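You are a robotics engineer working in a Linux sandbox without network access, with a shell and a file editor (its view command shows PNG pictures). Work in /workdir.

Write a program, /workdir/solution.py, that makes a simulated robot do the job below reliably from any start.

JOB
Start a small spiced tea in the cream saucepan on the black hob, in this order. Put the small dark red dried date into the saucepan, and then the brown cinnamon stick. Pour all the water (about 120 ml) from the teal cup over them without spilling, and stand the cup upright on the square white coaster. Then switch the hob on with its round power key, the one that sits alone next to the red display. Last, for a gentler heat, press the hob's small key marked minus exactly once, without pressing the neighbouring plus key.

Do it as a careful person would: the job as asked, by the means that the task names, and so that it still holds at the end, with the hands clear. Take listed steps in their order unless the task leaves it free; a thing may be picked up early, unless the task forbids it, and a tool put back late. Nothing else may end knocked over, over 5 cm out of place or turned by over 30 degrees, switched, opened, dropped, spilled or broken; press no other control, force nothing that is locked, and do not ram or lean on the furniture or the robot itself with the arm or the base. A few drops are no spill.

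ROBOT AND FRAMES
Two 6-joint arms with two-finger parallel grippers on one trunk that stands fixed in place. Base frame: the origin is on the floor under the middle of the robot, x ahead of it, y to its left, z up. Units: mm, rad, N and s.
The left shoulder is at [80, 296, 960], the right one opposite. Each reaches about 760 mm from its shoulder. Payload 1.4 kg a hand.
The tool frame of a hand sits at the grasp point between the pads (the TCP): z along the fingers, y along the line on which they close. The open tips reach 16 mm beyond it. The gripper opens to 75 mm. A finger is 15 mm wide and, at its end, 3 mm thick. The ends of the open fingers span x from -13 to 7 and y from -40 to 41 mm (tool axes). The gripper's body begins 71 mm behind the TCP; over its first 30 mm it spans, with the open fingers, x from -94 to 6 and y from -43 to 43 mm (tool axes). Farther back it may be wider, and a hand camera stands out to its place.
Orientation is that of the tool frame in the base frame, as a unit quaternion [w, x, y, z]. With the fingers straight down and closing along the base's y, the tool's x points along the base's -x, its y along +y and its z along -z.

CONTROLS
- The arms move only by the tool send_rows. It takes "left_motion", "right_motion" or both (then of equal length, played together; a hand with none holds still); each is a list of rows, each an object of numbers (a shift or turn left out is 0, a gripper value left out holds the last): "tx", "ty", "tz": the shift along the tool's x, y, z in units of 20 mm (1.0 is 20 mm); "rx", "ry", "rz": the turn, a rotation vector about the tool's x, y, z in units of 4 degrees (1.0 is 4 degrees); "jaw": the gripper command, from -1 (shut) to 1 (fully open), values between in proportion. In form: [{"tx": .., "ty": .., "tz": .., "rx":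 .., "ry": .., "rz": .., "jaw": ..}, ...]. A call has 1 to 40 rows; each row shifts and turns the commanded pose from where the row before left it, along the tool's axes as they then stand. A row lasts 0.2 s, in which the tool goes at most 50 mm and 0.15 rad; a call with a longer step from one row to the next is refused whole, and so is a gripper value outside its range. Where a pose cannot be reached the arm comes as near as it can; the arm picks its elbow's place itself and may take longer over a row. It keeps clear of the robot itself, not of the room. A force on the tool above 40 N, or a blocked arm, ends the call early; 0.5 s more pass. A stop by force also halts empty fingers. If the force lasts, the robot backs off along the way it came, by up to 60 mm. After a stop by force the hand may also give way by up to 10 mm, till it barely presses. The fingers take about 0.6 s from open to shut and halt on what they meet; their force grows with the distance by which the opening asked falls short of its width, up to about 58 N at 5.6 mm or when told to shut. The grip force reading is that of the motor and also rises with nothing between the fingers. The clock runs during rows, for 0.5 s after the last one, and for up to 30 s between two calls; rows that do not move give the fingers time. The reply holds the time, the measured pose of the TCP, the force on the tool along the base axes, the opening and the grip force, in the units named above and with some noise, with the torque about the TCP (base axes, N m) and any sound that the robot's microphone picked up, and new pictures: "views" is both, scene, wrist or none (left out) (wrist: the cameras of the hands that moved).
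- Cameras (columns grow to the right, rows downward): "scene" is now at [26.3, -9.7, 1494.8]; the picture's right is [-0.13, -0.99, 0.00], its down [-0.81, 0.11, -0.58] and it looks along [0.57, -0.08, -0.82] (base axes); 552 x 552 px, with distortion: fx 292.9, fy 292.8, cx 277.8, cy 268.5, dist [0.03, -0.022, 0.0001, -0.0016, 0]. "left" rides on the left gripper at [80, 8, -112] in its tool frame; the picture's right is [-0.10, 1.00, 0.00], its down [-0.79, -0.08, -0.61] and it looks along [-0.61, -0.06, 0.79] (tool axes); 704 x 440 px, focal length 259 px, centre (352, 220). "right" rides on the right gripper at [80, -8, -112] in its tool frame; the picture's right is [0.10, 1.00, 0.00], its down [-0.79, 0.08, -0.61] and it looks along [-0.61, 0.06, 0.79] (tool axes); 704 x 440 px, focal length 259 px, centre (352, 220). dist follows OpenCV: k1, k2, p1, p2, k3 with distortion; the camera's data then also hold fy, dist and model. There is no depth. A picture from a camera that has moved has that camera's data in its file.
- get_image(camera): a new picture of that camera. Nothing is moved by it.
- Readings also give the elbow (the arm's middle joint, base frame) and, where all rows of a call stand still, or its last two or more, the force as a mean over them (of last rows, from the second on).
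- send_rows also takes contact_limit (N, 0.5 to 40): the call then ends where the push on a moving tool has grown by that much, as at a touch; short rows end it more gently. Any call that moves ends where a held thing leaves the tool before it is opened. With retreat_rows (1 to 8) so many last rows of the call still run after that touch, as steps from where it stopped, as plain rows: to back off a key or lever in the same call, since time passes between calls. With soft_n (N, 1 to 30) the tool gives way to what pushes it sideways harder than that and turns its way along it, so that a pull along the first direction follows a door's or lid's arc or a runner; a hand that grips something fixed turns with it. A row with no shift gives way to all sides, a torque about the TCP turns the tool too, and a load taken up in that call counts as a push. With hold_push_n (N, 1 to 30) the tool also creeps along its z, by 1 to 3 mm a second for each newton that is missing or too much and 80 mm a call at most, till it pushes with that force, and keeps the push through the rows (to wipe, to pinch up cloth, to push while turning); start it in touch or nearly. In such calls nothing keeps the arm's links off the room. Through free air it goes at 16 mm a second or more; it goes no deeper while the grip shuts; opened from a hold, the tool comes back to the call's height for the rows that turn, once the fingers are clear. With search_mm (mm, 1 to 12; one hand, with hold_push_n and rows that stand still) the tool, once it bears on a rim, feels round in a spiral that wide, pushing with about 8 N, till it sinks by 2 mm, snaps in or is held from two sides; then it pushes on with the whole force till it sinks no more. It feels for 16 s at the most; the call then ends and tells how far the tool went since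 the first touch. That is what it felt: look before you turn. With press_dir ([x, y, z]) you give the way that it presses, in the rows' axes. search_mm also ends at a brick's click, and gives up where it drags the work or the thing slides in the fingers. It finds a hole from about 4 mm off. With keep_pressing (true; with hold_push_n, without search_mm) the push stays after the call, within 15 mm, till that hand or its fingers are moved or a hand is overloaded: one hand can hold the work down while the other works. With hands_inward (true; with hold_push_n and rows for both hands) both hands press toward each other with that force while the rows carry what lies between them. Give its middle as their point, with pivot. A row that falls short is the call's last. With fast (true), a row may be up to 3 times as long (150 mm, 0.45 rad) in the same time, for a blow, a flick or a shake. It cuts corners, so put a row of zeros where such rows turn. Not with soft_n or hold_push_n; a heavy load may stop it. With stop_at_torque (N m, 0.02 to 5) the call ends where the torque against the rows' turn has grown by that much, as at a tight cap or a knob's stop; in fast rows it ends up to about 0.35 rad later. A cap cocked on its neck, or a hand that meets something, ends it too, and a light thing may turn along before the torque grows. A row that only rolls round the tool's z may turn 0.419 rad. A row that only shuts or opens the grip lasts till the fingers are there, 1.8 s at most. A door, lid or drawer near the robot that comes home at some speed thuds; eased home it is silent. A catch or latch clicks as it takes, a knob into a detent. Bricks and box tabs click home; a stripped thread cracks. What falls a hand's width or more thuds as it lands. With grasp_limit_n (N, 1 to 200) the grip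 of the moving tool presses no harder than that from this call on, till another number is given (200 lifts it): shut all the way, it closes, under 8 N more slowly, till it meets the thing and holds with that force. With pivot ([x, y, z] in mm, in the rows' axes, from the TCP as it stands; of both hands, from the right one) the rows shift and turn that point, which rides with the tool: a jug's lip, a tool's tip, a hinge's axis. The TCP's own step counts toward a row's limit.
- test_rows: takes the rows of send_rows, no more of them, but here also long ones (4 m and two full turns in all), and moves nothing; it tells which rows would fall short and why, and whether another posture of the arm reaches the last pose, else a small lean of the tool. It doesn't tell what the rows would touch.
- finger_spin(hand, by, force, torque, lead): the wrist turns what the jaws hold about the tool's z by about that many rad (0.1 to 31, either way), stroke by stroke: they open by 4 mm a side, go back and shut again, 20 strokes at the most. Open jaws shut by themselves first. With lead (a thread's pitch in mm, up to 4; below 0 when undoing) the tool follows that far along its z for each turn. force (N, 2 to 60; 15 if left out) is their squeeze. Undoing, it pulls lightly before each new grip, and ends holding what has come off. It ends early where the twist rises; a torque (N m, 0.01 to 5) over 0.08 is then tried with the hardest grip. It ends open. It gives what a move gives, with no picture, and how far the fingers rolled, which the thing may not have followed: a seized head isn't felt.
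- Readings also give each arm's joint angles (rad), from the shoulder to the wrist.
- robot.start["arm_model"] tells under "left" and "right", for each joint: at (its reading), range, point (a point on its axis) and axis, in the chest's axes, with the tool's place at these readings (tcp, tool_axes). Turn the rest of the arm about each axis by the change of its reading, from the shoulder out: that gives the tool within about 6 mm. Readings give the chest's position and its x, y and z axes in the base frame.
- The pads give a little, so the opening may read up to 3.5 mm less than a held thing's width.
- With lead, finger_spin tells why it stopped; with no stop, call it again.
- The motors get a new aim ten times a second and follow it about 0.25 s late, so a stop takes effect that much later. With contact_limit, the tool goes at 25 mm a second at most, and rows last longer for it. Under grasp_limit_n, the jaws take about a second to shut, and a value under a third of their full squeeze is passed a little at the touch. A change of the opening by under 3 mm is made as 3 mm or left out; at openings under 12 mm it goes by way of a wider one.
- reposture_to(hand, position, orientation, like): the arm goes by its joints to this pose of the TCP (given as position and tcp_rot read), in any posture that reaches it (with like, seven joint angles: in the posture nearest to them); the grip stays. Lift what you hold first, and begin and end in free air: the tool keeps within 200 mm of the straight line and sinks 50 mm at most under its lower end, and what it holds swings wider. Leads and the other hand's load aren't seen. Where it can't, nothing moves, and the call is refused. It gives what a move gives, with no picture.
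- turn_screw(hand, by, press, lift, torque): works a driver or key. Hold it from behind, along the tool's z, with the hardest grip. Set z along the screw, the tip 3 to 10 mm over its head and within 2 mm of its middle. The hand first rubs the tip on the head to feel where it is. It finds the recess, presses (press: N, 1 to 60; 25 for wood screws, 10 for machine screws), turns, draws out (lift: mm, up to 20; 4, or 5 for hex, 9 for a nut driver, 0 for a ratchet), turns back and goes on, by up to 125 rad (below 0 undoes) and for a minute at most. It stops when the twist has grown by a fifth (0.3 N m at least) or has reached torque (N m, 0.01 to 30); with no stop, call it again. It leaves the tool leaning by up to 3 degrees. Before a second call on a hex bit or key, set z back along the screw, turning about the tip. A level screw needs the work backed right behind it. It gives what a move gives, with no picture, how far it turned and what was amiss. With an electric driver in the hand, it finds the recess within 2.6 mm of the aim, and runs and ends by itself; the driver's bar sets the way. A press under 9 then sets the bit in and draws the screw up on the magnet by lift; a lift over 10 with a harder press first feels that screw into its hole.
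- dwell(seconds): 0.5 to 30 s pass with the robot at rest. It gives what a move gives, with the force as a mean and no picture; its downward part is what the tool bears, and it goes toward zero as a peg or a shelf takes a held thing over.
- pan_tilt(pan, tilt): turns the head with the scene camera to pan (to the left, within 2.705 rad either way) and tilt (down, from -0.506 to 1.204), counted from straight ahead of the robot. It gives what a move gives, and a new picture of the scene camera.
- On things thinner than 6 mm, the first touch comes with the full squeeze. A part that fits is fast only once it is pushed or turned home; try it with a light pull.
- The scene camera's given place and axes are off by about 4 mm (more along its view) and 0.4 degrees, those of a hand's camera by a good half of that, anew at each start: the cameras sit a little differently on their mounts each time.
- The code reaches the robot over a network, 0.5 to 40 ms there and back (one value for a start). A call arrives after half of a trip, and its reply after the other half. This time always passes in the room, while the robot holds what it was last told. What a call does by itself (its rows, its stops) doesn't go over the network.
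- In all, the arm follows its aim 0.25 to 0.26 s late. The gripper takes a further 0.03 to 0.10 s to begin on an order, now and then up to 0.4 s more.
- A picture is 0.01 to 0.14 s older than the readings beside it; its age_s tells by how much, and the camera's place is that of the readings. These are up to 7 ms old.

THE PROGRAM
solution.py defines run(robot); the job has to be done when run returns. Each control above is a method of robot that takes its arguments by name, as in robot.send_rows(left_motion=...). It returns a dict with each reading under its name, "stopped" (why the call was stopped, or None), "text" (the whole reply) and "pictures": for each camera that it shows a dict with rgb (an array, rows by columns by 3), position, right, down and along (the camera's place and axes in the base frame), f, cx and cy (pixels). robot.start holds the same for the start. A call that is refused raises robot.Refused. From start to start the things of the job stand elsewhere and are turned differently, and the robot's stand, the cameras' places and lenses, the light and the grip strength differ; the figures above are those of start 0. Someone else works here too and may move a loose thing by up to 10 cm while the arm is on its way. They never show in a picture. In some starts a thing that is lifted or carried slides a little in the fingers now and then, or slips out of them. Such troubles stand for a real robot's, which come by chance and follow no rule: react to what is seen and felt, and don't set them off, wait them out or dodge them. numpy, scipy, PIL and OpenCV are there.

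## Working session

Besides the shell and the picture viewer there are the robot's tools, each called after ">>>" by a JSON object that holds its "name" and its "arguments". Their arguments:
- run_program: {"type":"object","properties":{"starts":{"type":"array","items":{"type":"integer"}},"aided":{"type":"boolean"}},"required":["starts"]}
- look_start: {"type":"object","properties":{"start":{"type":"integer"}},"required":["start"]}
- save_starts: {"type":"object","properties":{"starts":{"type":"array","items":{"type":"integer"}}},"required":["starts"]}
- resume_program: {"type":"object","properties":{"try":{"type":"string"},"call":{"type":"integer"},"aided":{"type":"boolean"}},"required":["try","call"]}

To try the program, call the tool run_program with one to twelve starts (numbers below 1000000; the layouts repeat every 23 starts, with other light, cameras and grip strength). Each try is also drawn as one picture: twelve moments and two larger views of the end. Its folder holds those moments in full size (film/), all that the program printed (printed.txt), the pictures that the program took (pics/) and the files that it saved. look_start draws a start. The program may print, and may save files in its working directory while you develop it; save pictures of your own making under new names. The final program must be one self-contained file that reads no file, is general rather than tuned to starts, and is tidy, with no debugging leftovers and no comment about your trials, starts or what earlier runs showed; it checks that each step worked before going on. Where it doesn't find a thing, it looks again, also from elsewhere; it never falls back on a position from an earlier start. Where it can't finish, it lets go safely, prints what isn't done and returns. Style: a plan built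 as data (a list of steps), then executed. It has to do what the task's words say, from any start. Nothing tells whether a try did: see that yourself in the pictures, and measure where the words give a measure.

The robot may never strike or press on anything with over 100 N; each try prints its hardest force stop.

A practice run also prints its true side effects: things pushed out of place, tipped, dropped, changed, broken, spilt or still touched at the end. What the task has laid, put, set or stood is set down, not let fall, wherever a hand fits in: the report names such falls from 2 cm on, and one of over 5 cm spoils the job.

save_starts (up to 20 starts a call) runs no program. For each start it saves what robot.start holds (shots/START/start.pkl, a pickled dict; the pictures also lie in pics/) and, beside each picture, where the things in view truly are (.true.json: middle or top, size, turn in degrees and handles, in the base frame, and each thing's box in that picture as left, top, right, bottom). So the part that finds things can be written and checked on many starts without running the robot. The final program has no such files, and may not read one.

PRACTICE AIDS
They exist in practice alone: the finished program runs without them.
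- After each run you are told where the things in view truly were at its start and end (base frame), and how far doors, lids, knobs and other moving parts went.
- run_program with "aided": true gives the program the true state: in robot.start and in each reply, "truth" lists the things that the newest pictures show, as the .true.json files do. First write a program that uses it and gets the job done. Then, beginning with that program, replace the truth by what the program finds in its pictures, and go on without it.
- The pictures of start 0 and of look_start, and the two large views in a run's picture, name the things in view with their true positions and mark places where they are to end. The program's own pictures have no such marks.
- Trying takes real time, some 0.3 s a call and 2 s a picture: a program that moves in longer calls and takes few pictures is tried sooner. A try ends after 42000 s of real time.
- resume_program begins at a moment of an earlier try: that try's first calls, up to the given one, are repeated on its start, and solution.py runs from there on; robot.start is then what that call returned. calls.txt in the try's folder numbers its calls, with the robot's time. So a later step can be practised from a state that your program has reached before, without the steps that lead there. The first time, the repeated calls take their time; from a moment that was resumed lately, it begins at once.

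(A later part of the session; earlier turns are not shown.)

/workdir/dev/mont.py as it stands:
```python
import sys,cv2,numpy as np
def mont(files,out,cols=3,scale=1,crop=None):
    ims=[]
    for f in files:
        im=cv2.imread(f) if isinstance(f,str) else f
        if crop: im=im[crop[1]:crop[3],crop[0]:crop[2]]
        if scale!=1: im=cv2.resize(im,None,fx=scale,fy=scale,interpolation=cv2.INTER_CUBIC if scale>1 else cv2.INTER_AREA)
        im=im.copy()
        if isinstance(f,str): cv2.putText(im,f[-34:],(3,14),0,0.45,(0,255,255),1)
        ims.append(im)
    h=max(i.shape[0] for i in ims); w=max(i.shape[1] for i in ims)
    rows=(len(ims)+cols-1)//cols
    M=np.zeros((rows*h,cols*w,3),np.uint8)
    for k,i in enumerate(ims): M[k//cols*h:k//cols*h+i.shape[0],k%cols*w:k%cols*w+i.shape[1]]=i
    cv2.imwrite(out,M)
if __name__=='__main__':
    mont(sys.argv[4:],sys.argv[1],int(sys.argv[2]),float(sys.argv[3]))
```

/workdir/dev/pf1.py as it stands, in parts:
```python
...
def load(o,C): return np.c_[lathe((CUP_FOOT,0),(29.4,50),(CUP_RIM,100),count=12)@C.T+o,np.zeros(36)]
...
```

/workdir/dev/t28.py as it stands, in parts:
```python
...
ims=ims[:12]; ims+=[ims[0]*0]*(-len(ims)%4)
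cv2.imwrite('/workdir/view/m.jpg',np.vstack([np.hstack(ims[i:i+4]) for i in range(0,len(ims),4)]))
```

View /workdir/view/a.jpg

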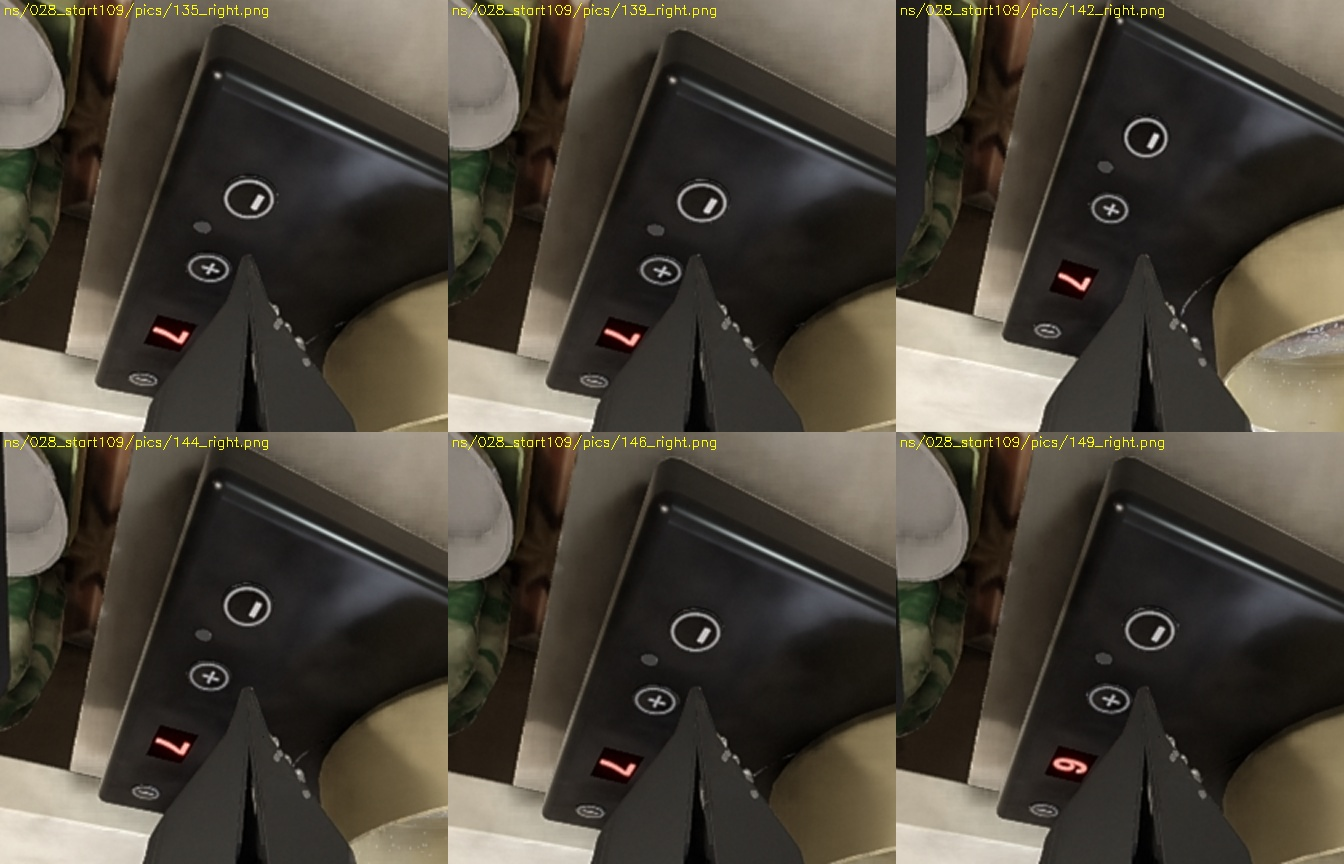

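View /workdir/runs/028_start100/film.png

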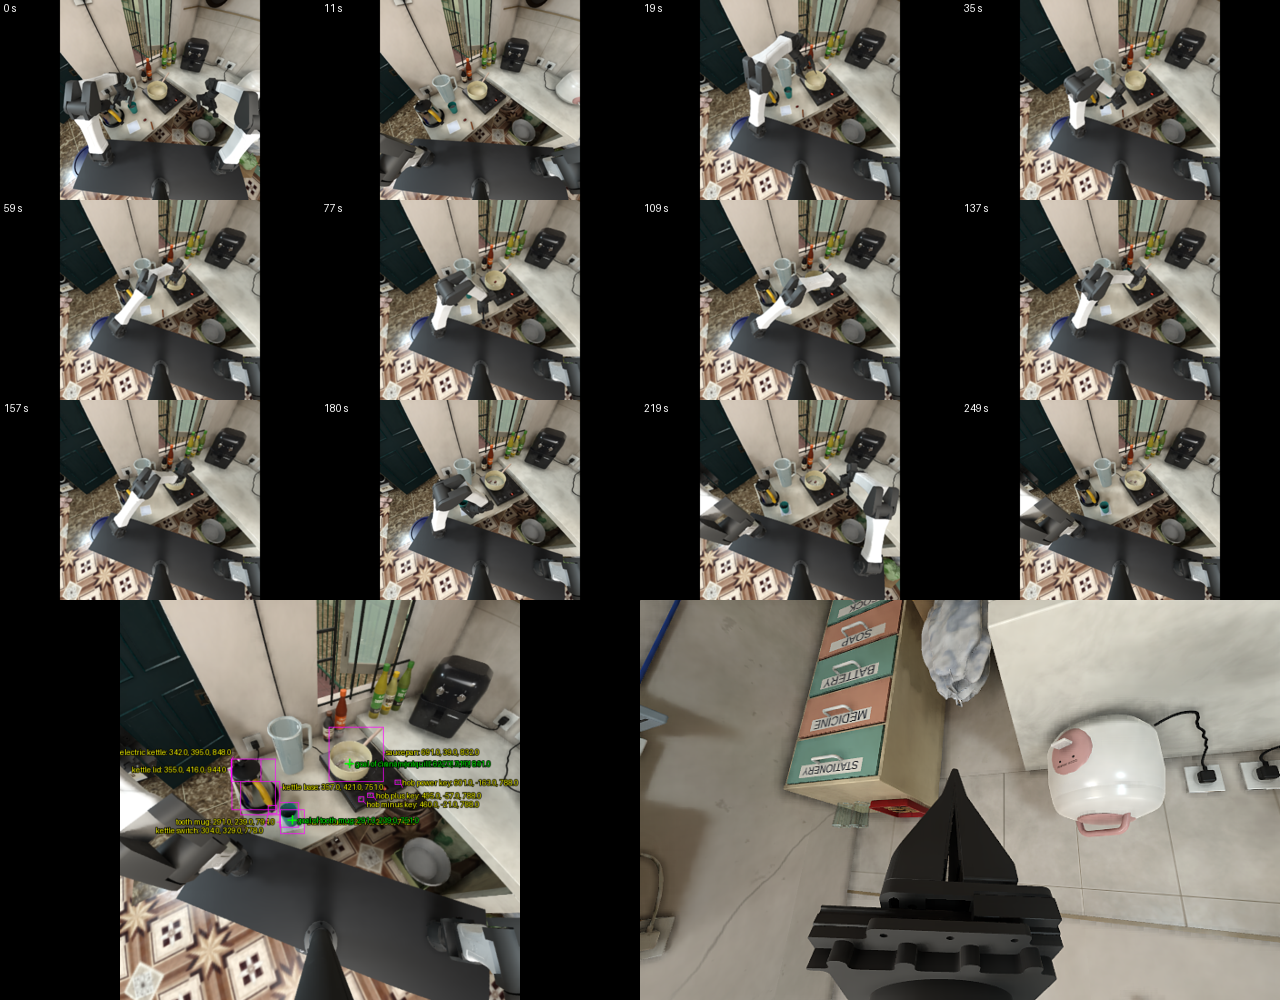

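```bash
cd /workdir; cat runs/028_start109/calls.txt | sed -n 60,160p | tr '\n' ';'; echo; ls runs/028_start109/pics/*.png | xargs -n1 basename | tr '\n' ' '; echo; grep -n "^def \|^class \|    def " solution.py | sed -n 1,200p
```

```text
60 123.4 s send_rows;61 124.2 s send_rows;62 125.8 s send_rows;63 127.0 s send_rows;64 128.6 s send_rows;65 129.3 s send_rows;66 140.4 s send_rows;67 141.2 s send_rows;68 150.9 s send_rows;69 151.7 s send_rows;70 160.5 s send_rows;71 165.5 s send_rows;72 170.0 s dwell;73 178.5 s send_rows;74 179.5 s send_rows;75 180.2 s send_rows;76 189.6 s send_rows;77 190.4 s send_rows;78 201.5 s send_rows;79 208.5 s send_rows;80 209.2 s send_rows;81 210.2 s send_rows;82 211.9 s send_rows;83 213.2 s send_rows;84 214.8 s send_rows;85 217.3 s send_rows;86 218.1 s send_rows;87 219.0 s send_rows;88 220.6 s send_rows;89 227.3 s send_rows;90 228.2 s send_rows;91 229.0 s send_rows;92 230.3 s send_rows;93 231.0 s send_rows;94 232.2 s send_rows;95 232.9 s send_rows;96 234.2 s send_rows;97 237.0 s send_rows;98 237.7 s send_rows;99 239.4 s send_rows;100 240.4 s send_rows;101 242.9 s send_rows;102 243.9 s send_rows;103 244.6 s send_rows;104 246.0 s send_rows;105 246.8 s send_rows;106 247.9 s send_rows;107 248.6 s send_rows;108 249.9 s send_rows;109 252.7 s send_rows;110 253.4 s send_rows;111 255.1 s send_rows;112 256.0 s send_rows;113 256.8 s send_rows;114 258.2 s send_rows;115 258.9 s send_rows;116 260.0 s send_rows;117 260.8 s send_rows;118 262.1 s send_rows;119 265.6 s send_rows;120 266.4 s send_rows;121 268.1 s send_rows;122 273.1 s send_rows;
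000_left.png 000_right.png 000_scene.png 007_scene.png 008_scene.png 009_scene.png 010_scene.png 011_scene.png 012_scene.png 015_right.png 018_right.png 022_right.png 024_right.png 030_right.png 034_right.png 036_right.png 044_right.png 048_right.png 050_right.png 056_right.png 060_right.png 063_right.png 070_right.png 075_right.png 077_right.png 079_right.png 084_right.png 087_right.png 090_right.png 099_right.png 102_right.png 106_right.png 107_scene.png 112_right.png 113_right.png 118_right.png 120_right.png 122_right.png 125_right.png 131_right.png 133_right.png 135_right.png 139_right.png 142_right.png 144_right.png 146_right.png 149_right.png 
23:class Failed(Exception):
27:class Again(Exception):
33:def turn(axis, angle):
45:def rotation(vector):
49:def rotation_vector(matrix):
53:def norm(vectors):
57:def excess(value, limit=0.0):
61:def circle(radius, z, count=40):
66:def lathe(*profile, count=40):
71:def corners(xs, ys, zs):
75:def line(start, end, spacing):
80:def pointing(heading, lean, side=0.0, roll=0.0):
97:class Kind:
147:def fingers(opening):
153:class Kinematics:
160:    def __init__(self, model, chest):
176:    def altered(self, shift, tilt, stretch):
184:    def chain(self, q):
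195:    def pose(self, q):
199:    def joints(self, position, tool):
217:    def slopes(self, q):
226:class Arm:
234:    def __init__(self, robot, name):
249:    def take(self, reply):
254:    def send(self, rows, **options):
262:    def rows(self, path, pace):
288:    def follow(self, path, pace, free):
299:    def grip(self, opening, force=200):
306:class Camera:
309:    def __init__(self, position, axes, focal, centre):
312:    def depth(self, points):
315:    def project(self, points):
319:    def on_level(self, pixels, z):
327:class Patch:
334:    def size(self):
338:class Picture:
341:    def __init__(self, data):
358:    def score(self, kind):
363:    def blank(self):
366:    def patches(self, kind, hidden):
389:    def silhouette(self, camera, points):
394:    def edges(self, kind, pixels, normals, reach, hidden):
408:    def top_view(self, camera, centre, frame, half, step):
414:    def ring(self, camera, centre, reach):
430:def differ(first, second):
436:def disc(radius):
440:def sample_at(image, pixels, outside=0.0):
444:def hull(pixels):
448:def paint(mask, pixels):
454:def middle(polygon):
459:def long_axis(polygon):
464:def overlap(patch, shape):
473:def outline(camera, points, count):
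494:class Sighting:
506:    def of_spot(cls, name, point, pixel, noise, key=""):
510:class Estimate:
513:    def __init__(self):
516:    def __getitem__(self, name):
519:    def __contains__(self, name):
522:    def copy(self):
527:    def reset(self, name, mean, spread):
534:    def fade(self, name, keep, spread):
542:    def loosen(self, name, spread):
545:    def refined(self, names, misses, noise, shared, guess):
573:def evolve(points, costs, done, low, high, size):
582:def search(cost, low, high, rounds=22, size=110):
592:def search_chain(rate, stages, low, high, rounds=24, size=130):
594:    def rated(points, stage):
614:def usable(found):
622:def spheres(radius, spacing, *points):
628:def hand_spheres(opening):
638:def solid(aside, above):
643:def post(foot, low_radius, top_radius, height):
644:    def distance(x, y, z):
650:def block(foot, frame, half, height):
651:    def distance(x, y, z):
657:def pot(foot):
658:    def distance(x, y, z):
665:class Space:
670:    def __init__(self, world, arm, opening=None, load=None, without=()):
685:    def gaps(self, q):
697:    def strain(self, q, far=0.0):
702:    def risk(self, q):
709:    def detour(self, start, q):
714:    def cost(self, q, far, margin, floor=None):
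724:    def pose_cost(self, position, tool, margin, floor=None):
727:    def route(self, start, goal, margin):
732:        def measure(vias, steps):
758:class Spot:
767:class Held:
775:class World:
791:    def __init__(self, robot):
807:    def level(self):
810:    def errors(self, arm, q, way, est=None):
818:    def joints(self, arm, est=None):
821:    def kin(self, arm, est=None):
825:    def tool(self, arm, est=None):
828:    def in_hand(self, arm, est=None):
833:    def holder(self, name):
836:    def pose(self, name, est=None):
845:    def placed(self, name, points, est=None):
849:    def has_moved(self, name, origin, frame):
854:    def put(self, name, place, height, spread=30.0):
858:    def forget(self, name):
861:    def middle(self):
868:    def take_up(self, arm, name):
879:    def let_go(self, arm):
885:    def support(self, name, point_at):
899:    def obstacles(self):
919:    def look(self, arm=None):
930:class View:
935:    def __init__(self, world, picture, arm):
947:    def camera(self, est=None):
956:    def robot_pixels(self):
972:    def hidden(self, name, camera):
980:    def shows(self, name, camera, points):
992:    def fitted(self, name, camera, patch, height, yaw):
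1006:    def plausible(self, name, point, patch):
1018:    def spot(self, name, camera):
1036:    def hob_spot(self, camera):
1054:    def at_spot(self, spot, points):
1057:    def marks(self, spots, camera):
1069:    def edge_sightings(self, est, reach, play=0.0):
1101:    def explain(self, sightings, guess):
1112:        def misses(est):
1121:    def digit(self):
1127:    def misfit(self, name, spot, est):
1133:    def in_view(self, name, camera, points):
1137:    def new_spot(self, name, est):
1146:    def follow_cup(self):
1160:    def study(self):
1194:class Hand:
1200:    def __init__(self, world, arm):
1206:    def kin(self):
1210:    def q(self):
1214:    def pose(self):
1217:    def space(self, **options):
1220:    def joints(self, position, tool):
1227:    def motor_angles(self, path):
1231:    def go(self, path, pace=1.0, within=None, free=True):
1245:    def check_hold(self):
1254:    def creep(self, path, pace, **options):
1259:    def back_off(self):
1265:    def withdraw(self, shift, pace):
1273:    def travel(self, goal, margin=35):
1278:    def tap(self, down, up, force):
1289:    def rest(self):
1295:    def unfold_blind(self):
1301:    def look(self):
1304:    def room_in_view(self):
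1315:    def look_at(self, points, distance, roll=None, floor=60):
1321:        def cost(q):
1335:    def calibrate(self, work):
1354:    def doubt(self):
1361:def raised(q, angle):
1368:class Job:
1377:    def __init__(self, robot):
1382:    def use(self, *points):
1392:    def holding(self, name):
1395:    def clear_hands(self):
1401:    def take_stock(self):
1408:    def give_up(self):
1417:    def turn_head(self, point):
1422:    def survey(self):
1431:    def find(self, *names):
1435:        def missing():
1454:    def sees(self, hand, name):
1461:    def look_again(self, hand, name):
1471:    def close_in(self, hand, name, plan, stages, may_hide=False):
1498:    def grasp(self, hand, name):
1507:    def release(self, hand):
1515:    def set_down(self, hand, posture):
1522:    def put_back(self, hand):
1527:        def posture(height):
1535:    def plan_pinch(self, hand, name):
1544:        def pose(x, distance):
1554:        def cost(x):
1564:    def pick(self, name):
1576:    def plan_lowering(self, hand, name):
1584:        def pose(x):
1588:        def crowding(position, tool):
1595:        def cost(x):
1603:    def in_pan(self, name):
1606:    def put_in_pan(self, name):
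1622:    def standing_pose(self, name, heading, origin, frame):
1629:    def cup_grip(pitch, height):
1634:    def take_cup(self):
1639:        def plan():
1642:            def cost(x):
1652:            def posture(back):
1664:    def check_cup_grip(self, hand):
1671:    def plan_pour(self, hand):
1679:        def pose(x, tilt):
1685:        def rate(x, tilt):
1704:    def pour(self):
1720:    def plan_standing(self, hand):
1724:        def pose(heading, height):
1728:        def cost(x):
1737:    def on_coaster(self):
1740:    def stand_cup(self):
```

View /workdir/runs/028_start109/film.png

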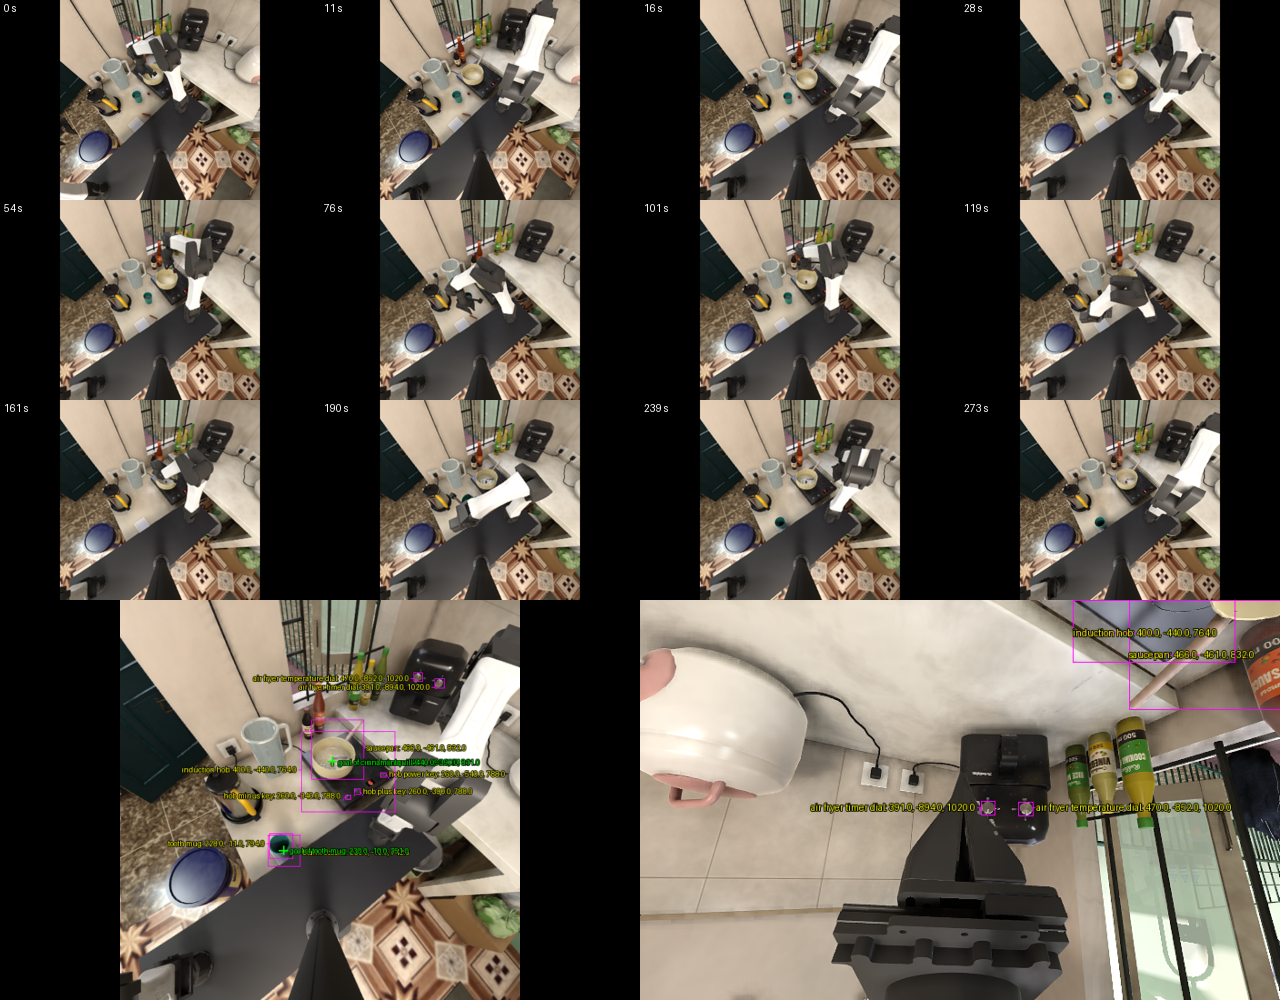

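```bash
cd /workdir; python3 dev/mont.py view/a.jpg 3 0.75 runs/028_start109/pics/{015,018,050,056,075,077,079,084,087,090,099,102}_right.png; sed -n 1660,1840p solution.py; sed -n 1276,1290p solution.py
```

```text
        hand.withdraw(50 * Z, 0.4)
        hand.look()
        return hand

    def check_cup_grip(self, hand):
        """Put the cup back, to be taken anew, if it has slid so far that the fingers are at its rim."""
        origin, frame = self.world.in_hand(hand.arm)
        if -origin @ frame[:, 2] > self.HIGHEST_GRIP:
            self.put_back(hand)
            raise Again("the cup has slid too far in the fingers")

    def plan_pour(self, hand):
        """A function from the number of a tilt in POURING to joint angles.

        They keep the cup's lip low over the pan, and its foot, from which water may drip, over the pan as well.
        """
        space, now, (origin, frame) = hand.space(), hand.q, self.world.in_hand(hand.arm)
        frame = frame @ turn(2, np.arctan2(frame[2, 1], frame[2, 0]))

        def pose(x, tilt):
            tipped = turn(2, x[..., 3]) @ turn(1, tilt)
            tool = tipped @ turn(2, x[..., 4]) @ frame.T
            lip = self.world.pose("pan")[0] + PAN_HEIGHT * Z + x[..., :3]
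            return lip - tipped @ (CUP_RIM, 0, CUP_HEIGHT) - tool @ origin, tool

        def rate(x, tilt):
            q, far = hand.kin.joints(*pose(x, tilt))
            total = space.cost(q, far, 20) + 400 * excess(abs(q[:, 5] - now[5]), 1.6)
            if tilt < self.SAFE_TILT:
                return q, total + 3 * norm(q - now) ** 2 + 0.3 * excess(90 - x[:, 2])
            lip, ahead = x[:, :2], turn(2, x[:, 3])[:, :2, 0]
            lands, drips = norm(lip + 20 * ahead), norm(lip - CUP_HEIGHT * np.sin(tilt) * ahead)
            return q, (total + 0.04 * (lands + x[:, 2]) + excess(np.maximum(lands, norm(lip)), 55)
                       + 0.3 * excess(drips, 68) * (tilt < 95 * DEG))

        stages = self.POURING[::4]
        chain = usable(search_chain(rate, stages, (-150, -150, 0, -4, -1.7), (100, 100, 130, 4, 1.7)))
        chain[:, 3] = np.unwrap(chain[:, 3])
        course = interp1d(stages, chain, axis=0)(self.POURING)
        for x, tilt in zip(course, self.POURING):
            higher = x + np.outer(np.arange(0, 80, 3), (0, 0, 1, 0, 0))
            x[:] = higher[rate(higher, tilt)[1].argmin()]
        return lambda number: hand.joints(*pose(course[number], self.POURING[number]))

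    def pour(self):
        world = self.world
        self.find("cup", "coaster", "pan")
        hand = self.holding("cup") or self.take_cup()
        self.check_cup_grip(hand)
        tipped = self.close_in(hand, "pan", lambda: self.plan_pour(hand), (0,))
        self.check_cup_grip(hand)
        hand.creep([tipped(number) for number in range(1, len(self.POURING))], 0.3, free=False)
        hand.arm.weight = WEIGHTS["cup"]
        self.robot.dwell(seconds=4.0)
        tool = hand.pose[1]
        hand.back_off()
        if not self.sees(hand, "cup") or (tool @ world.in_hand(hand.arm)[1])[2, 2] > np.cos(98 * DEG):
            raise Again("the cup may not have been tipped right over")
        world.cup_full = False

    def plan_standing(self, hand):
        """A function from height to joint angles that hold the cup upright over the coaster's middle."""
        space = hand.space(opening=OPEN, load=())

        def pose(heading, height):
            position, tool = self.standing_pose("coaster", heading, *self.world.in_hand(hand.arm))
            return position + height * Z, tool

        def cost(x):
            position, tool = pose(x[:, 0], 0)
            return (space.pose_cost(position, tool, 20, 10) + space.pose_cost(position + 60 * Z, tool, 30)
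                    + space.pose_cost(position - 95 * tool[..., 2], tool, 20)
                    + 5 * norm(hand.kin.joints(position, tool)[0] - hand.q))

        heading, = usable(search(cost, [-np.pi], [np.pi], 6))
        return lambda height: hand.joints(*pose(heading, height))

    def on_coaster(self):
        return not self.holding("cup") and norm(self.world.est["cup"][:2] - self.world.est["coaster"][:2]) < 15

    def stand_cup(self):
        self.find("cup", "coaster")
        if self.on_coaster():
            return
        hand = self.holding("cup") or self.take_cup()
        self.look_again(hand, "coaster")
        posture = self.close_in(hand, "coaster", lambda: self.plan_standing(hand), (60,), may_hide=True)
        self.set_down(hand, posture)
        for name in ("cup", "coaster"):
            if not self.sees(hand, name):
                self.look_again(hand, name)
        if not self.on_coaster():
            raise Again("the cup does not stand on the middle of the coaster")

    # ------------------------------------------------------------ the keys

    def plan_press(self, hand, key):
        """A function from height to joint angles that hold the corner of the shut fingertips over a key."""
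        world, space = self.world, hand.space(without=("hob",))

        def pose(x, height):
            tool = pointing(x[..., 0], x[..., 1])
            return world.placed("hob", KEYS[key]) + height * Z - tool @ (1, 0, 16), tool

        def cost(x):
            return (sum(space.pose_cost(*pose(x, height), 25) for height in (0, 80)) + 15 * abs(x[:, 1] - 0.3)
                    + 3 * abs(hand.kin.joints(*pose(x, 0))[0][:, 5]))

        choice = usable(search(cost, (-2.5, 0.2), (2.5, 0.8), 10))
        return lambda height: hand.joints(*pose(choice, height))

    def press(self, key):
        """Press a key once. It is pressed again, harder, only if it has not clicked and the display is the same."""
        world = self.world
        if key in self.pressed:
            return
        hand = self.use(*world.placed("hob", np.array(list(KEYS.values()))))
        hand.back_off()
        hand.arm.grip(0)
        posture, sighted = self.plan_press(hand, key), False
        hand.travel(posture(80))
        for force in self.KEY_FORCES:
            for height in (80, 50, 35):
                hand.go([posture(height)], 0.5, within=3)
                before = hand.look().digit()
                sighted |= key in world.seen
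            if not sighted:
                raise Again(f"the {key} key does not show in front of the fingers")
            hand.go([posture(18)], 0.4, within=2)
            clicked = "click" in hand.tap(posture(0), posture(35), force)["text"]
            hand.trail = [posture(80), posture(35)]
            if differ(before, hand.look().digit()) or clicked:
                self.pressed.add(key)
                return
            hand.back_off()
        raise Failed(f"the {key} key does not answer")


# ---------------------------------------------------------------- the plan

@dataclass(frozen=True)
class Step:
    what: str
    skill: object
    arguments: tuple = ()


PLAN = [
    Step("find the things", Job.survey),
    Step("put the date into the saucepan", Job.put_in_pan, ("date",)),
    Step("put the cinnamon stick into the saucepan", Job.put_in_pan, ("stick",)),
    Step("pour the water over them", Job.pour),
    Step("stand the cup on the coaster", Job.stand_cup),
    Step("switch the hob on", Job.press, ("power",)),
    Step("press minus once", Job.press, ("minus",)),
    Step("take the hands away", Job.clear_hands),
]
ATTEMPTS = 6


def carry_out(job, step):
    for _ in range(ATTEMPTS):
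        try:
            return step.skill(job, *step.arguments)
        except Again as trouble:
            print(f"Trying again to {step.what}: {trouble}.")
            job.take_stock()
    raise Failed("it went amiss too often")


def run(robot):
    job = Job(robot)
    for number, step in enumerate(PLAN):
        try:
            carry_out(job, step)
        except Exception as reason:     # whatever it is, nothing may be left in the hands
            print(f"Stopping: {reason}. Not done: " + "; ".join(left.what for left in PLAN[number:]) + ".")
            with suppress(Failed, robot.Refused):
                carry_out(job, Step("let go safely", Job.give_up))
            return
    print("The tea is started.")
        self.go(self.space().route(self.q, goal, margin), 0.5 if held and held.name == "cup" else 1.0)

    def tap(self, down, up, force):
        """In one call, go down to a posture, press slowly up to a force, and go up again. Returns the reply."""
        arm, (down, up) = self.arm, (self.motor_angles([down]), self.motor_angles([up]))
        rows = arm.rows(down, 0.15)
        for share in line([0], [force], 1.5)[1:, 0]:
            arm.weight = -share
            rows += arm.rows(down, 1.0)
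        arm.weight = 0.0
        arm.send(rows + [STILL] + arm.rows(up, 0.5) + [STILL])
        return arm.reply

    def rest(self):
        """Fold the arm up and aside, out of the head's view."""
```

View /workdir/view/a.jpg

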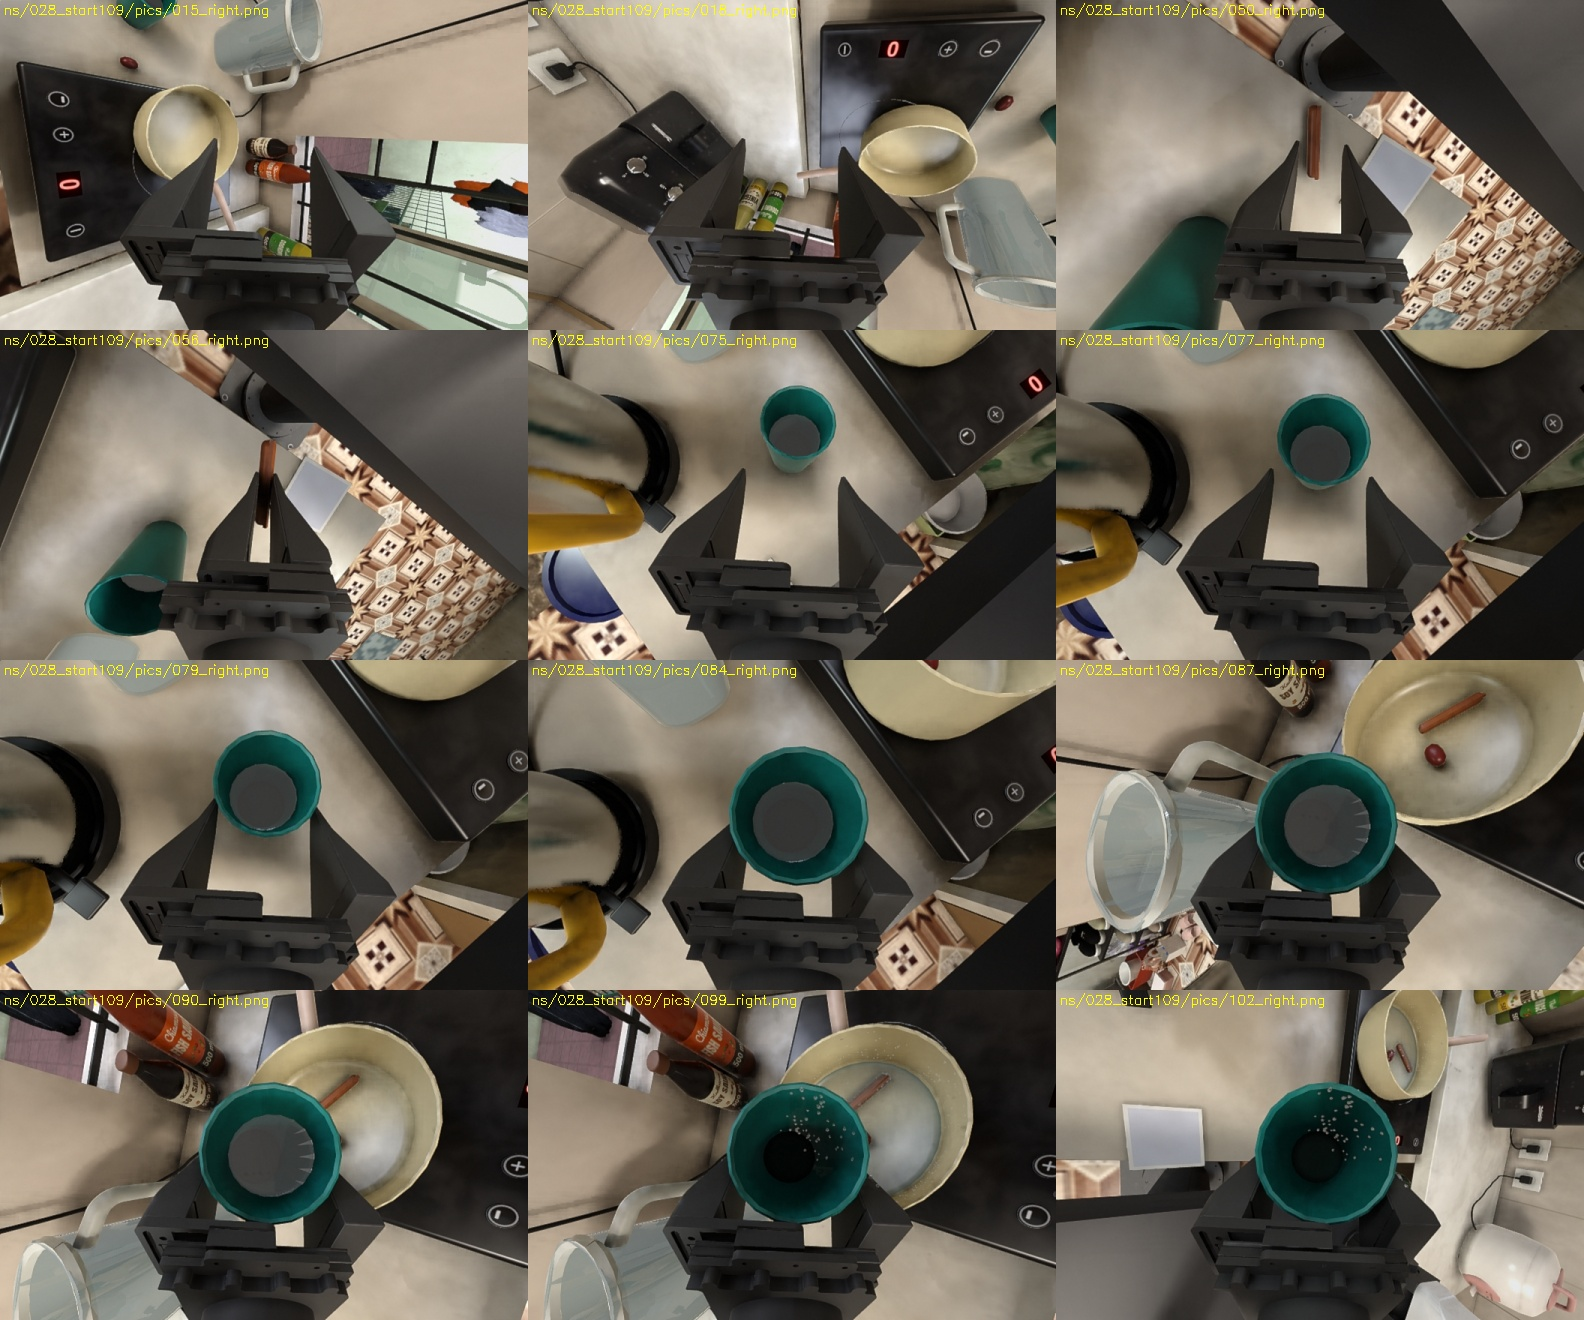

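```bash
cd /workdir; cat > dev/after.py <<'E'
"""after.py RUNS: the first wrist pictures after the pour (cup empty, pan filled), and the number of key taps"""
import sys,glob,cv2,json,os,re,numpy as np
rows=[]
for r in sys.argv[1:]:
    calls=[l.split() for l in open(r+'/calls.txt') if l[0].isdigit()]
    t=[float(c[1]) for c in calls if c[-1]=='dwell'][-1]
    fs=sorted(f for f in glob.glob(r+'/pics/*.png') if 'scene' not in f)
    js=[json.load(open(f[:-3]+'json')) for f in fs]
    if r==sys.argv[1]: print(js[-1].keys())
    # the cup is empty from the picture on in which the grey disc is gone: take by the largest gap in numbers
    nums=[int(os.path.basename(f)[:3]) for f in fs]
    teal=[]
    for f in fs:
        im=cv2.imread(f).astype(int)[100:330,230:480]
        b,g,rr=im[...,0],im[...,1],im[...,2]
        teal.append(((g>rr*1.6+5)&(b>rr*1.3)).mean())
    k=[i for i in range(1,len(fs)) if teal[i]>0.2 and teal[i-1]>0.15 and nums[i]-nums[i-1]>=7]
    print(r,[nums[i] for i in k],'pictures after:',len(fs)-k[0] if k else None)
    i=k[0]
    im=cv2.imread(fs[i])[0:340,140:640]
    cv2.putText(im,os.path.basename(r)+' '+os.path.basename(fs[i]),(2,14),0,0.5,(0,255,255),1); rows.append(im)
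while len(rows)%3: rows.append(rows[0]*0)
cv2.imwrite('/workdir/view/m.jpg',np.vstack([np.hstack(rows[i:i+3]) for i in range(0,len(rows),3)]))
E
python3 dev/after.py runs/028_start1{00..11}
for s in runs/028_start1{00..11}; do echo $s $(ls $s/pics/*.png | xargs -n1 basename | tail -16 | sed 's/.png//' | tr '\n' ' '); done
```

```text
dict_keys(['position', 'right', 'down', 'along', 'f', 'cx', 'cy', 'age_s'])
runs/028_start100 [96] pictures after: 15
runs/028_start101 [96] pictures after: 15
runs/028_start102 [97] pictures after: 15
runs/028_start103 [101] pictures after: 15
runs/028_start104 [92] pictures after: 15
runs/028_start105 [100] pictures after: 15
runs/028_start106 [99] pictures after: 15
runs/028_start107 [95] pictures after: 15
runs/028_start108 [112] pictures after: 15
runs/028_start109 [99] pictures after: 17
runs/028_start110 [95] pictures after: 15
runs/028_start111 [107] pictures after: 15
runs/028_start100 096_left 099_left 101_left 102_scene 107_left 108_left 112_right 115_right 120_right 123_right 126_right 129_right 134_right 138_right 141_right 144_right
runs/028_start101 096_left 098_left 101_left 102_scene 108_left 109_left 113_right 115_right 120_right 122_right 124_right 128_right 133_right 136_right 138_right 143_right
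runs/028_start102 097_left 100_left 103_left 104_scene 109_left 110_left 114_right 116_right 121_right 123_right 125_right 130_right 135_right 139_right 141_right 144_right
runs/028_start103 101_left 103_left 106_left 107_scene 112_left 113_left 117_right 119_right 125_right 128_right 130_right 135_right 141_right 145_right 150_right 154_right
runs/028_start104 092_left 095_left 097_left 098_scene 103_left 104_left 108_right 110_right 117_right 119_right 122_right 126_right 131_right 133_right 136_right 139_right
runs/028_start105 100_left 102_left 105_left 106_scene 111_left 112_left 116_right 118_right 124_right 128_right 130_right 135_right 140_right 145_right 147_right 150_right
runs/028_start106 099_left 102_left 104_left 105_scene 110_left 111_left 115_right 117_right 122_right 124_right 127_right 132_right 138_right 143_right 146_right 150_right
runs/028_start107 095_left 099_left 101_left 102_scene 108_left 109_left 113_right 116_right 120_right 122_right 124_right 128_right 133_right 137_right 139_right 143_right
runs/028_start108 112_left 114_left 117_left 118_scene 123_left 124_left 128_right 130_right 135_right 139_right 141_right 146_right 153_right 155_right 157_right 161_right
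runs/028_start109 106_right 107_scene 112_right 113_right 118_right 120_right 122_right 125_right 131_right 133_right 135_right 139_right 142_right 144_right 146_right 149_right
runs/028_start110 095_left 098_left 101_left 102_scene 107_left 108_left 112_right 114_right 119_right 121_right 123_right 128_right 133_right 135_right 138_right 141_right
runs/028_start111 107_left 109_left 112_left 113_scene 118_left 119_left 123_right 125_right 132_right 136_right 138_right 143_right 149_right 153_right 156_right 161_right
```

View /workdir/view/m.jpg

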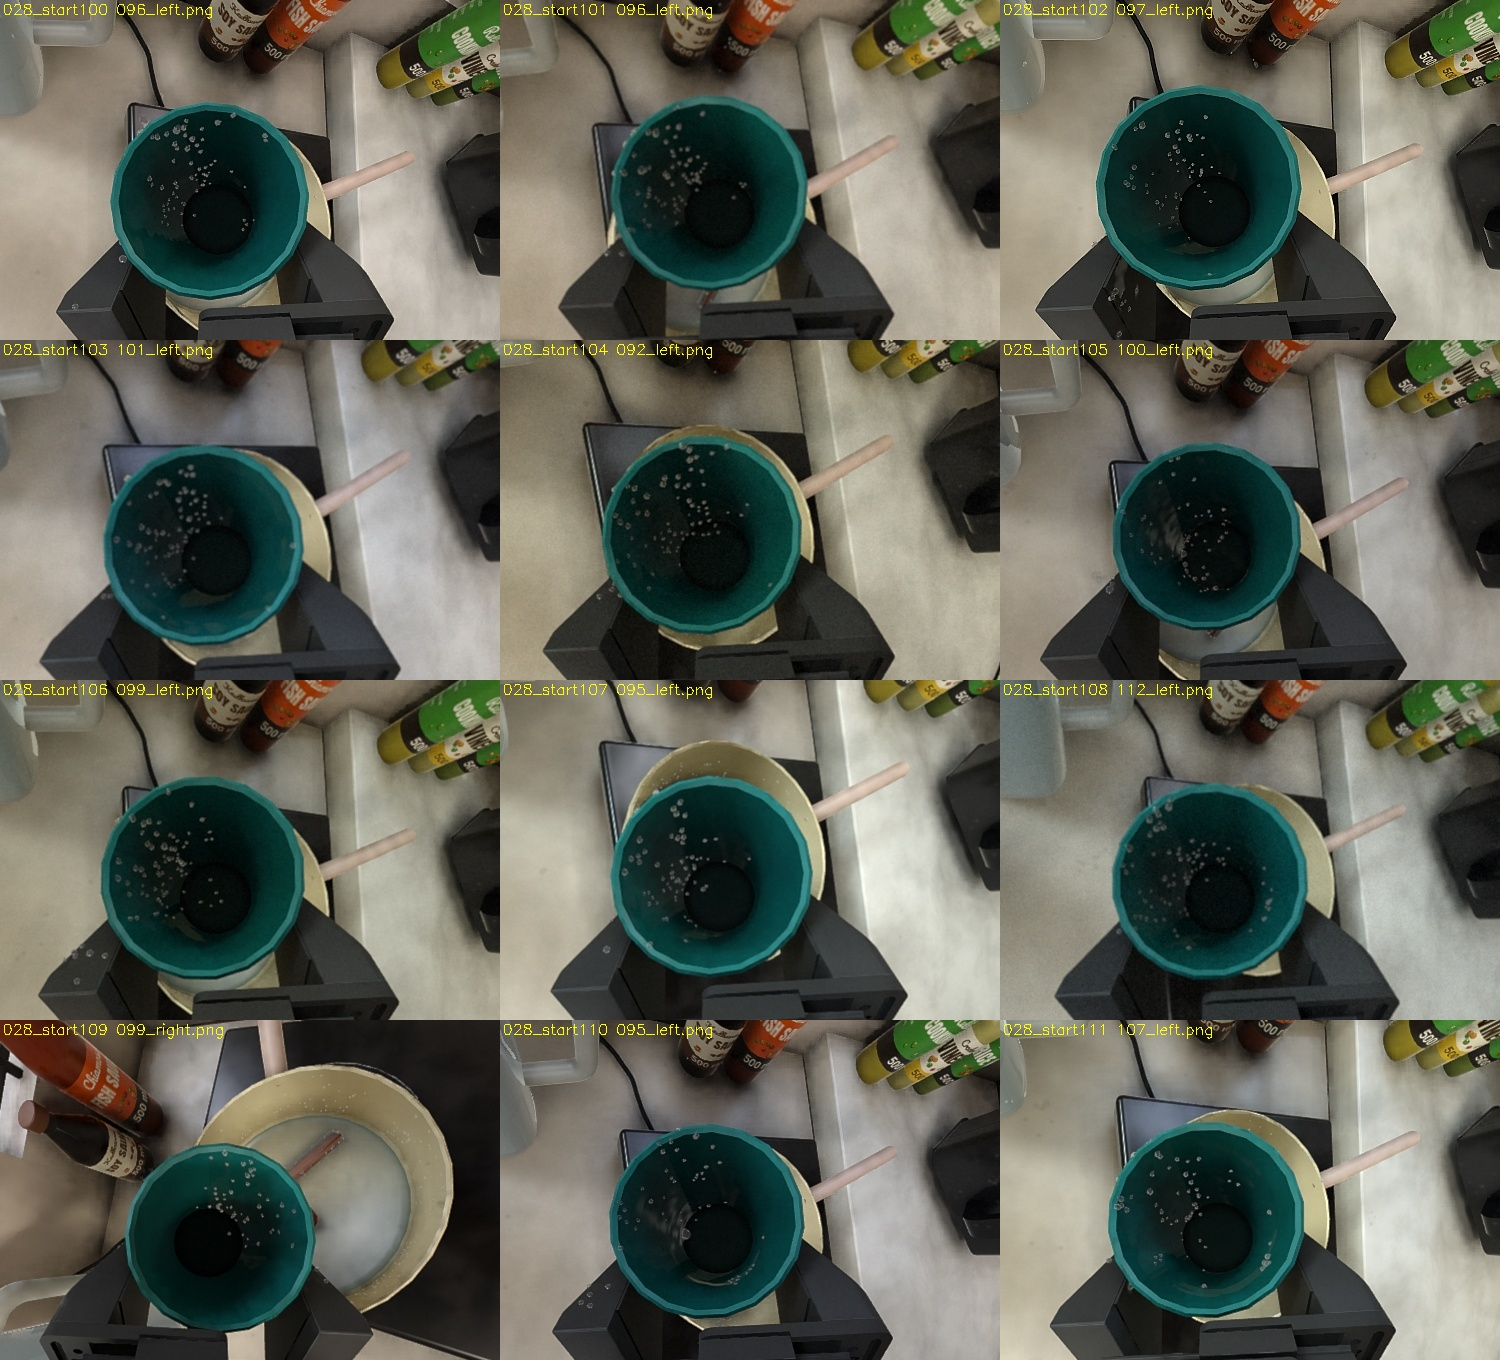

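```bash
cd /workdir; python3 - <<'E'
import glob,cv2,numpy as np,os
rows=[]
for s in range(100,112):
    r=f'runs/028_start{s}'
    f=sorted(glob.glob(r+'/film/*.png'))[-1]
    im=cv2.imread(f)
    hsv=cv2.cvtColor(im,cv2.COLOR_BGR2HSV)
    rows.append((s,im))
    print(s,f,im.shape)
ims=[]
for s,im in rows:
    h,w=im.shape[:2]
    c=im[int(h*.25):int(h*.68),int(w*.32):int(w*.75)]
    c=cv2.resize(c,(400,400),interpolation=cv2.INTER_CUBIC)
    cv2.putText(c,str(s),(2,14),0,0.5,(0,255,255),1); ims.append(c)
cv2.imwrite('view/m.jpg',np.vstack([np.hstack(ims[i:i+4]) for i in range(0,12,4)]))
E
```

```text
100 runs/028_start100/film/11_249s.png (400, 640, 3)
101 runs/028_start101/film/11_258s.png (400, 640, 3)
102 runs/028_start102/film/11_252s.png (400, 640, 3)
103 runs/028_start103/film/11_273s.png (400, 640, 3)
104 runs/028_start104/film/11_259s.png (400, 640, 3)
105 runs/028_start105/film/11_270s.png (400, 640, 3)
106 runs/028_start106/film/11_259s.png (400, 640, 3)
107 runs/028_start107/film/11_250s.png (400, 640, 3)
108 runs/028_start108/film/11_286s.png (400, 640, 3)
109 runs/028_start109/film/11_273s.png (400, 640, 3)
110 runs/028_start110/film/11_246s.png (400, 640, 3)
111 runs/028_start111/film/11_277s.png (400, 640, 3)
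```

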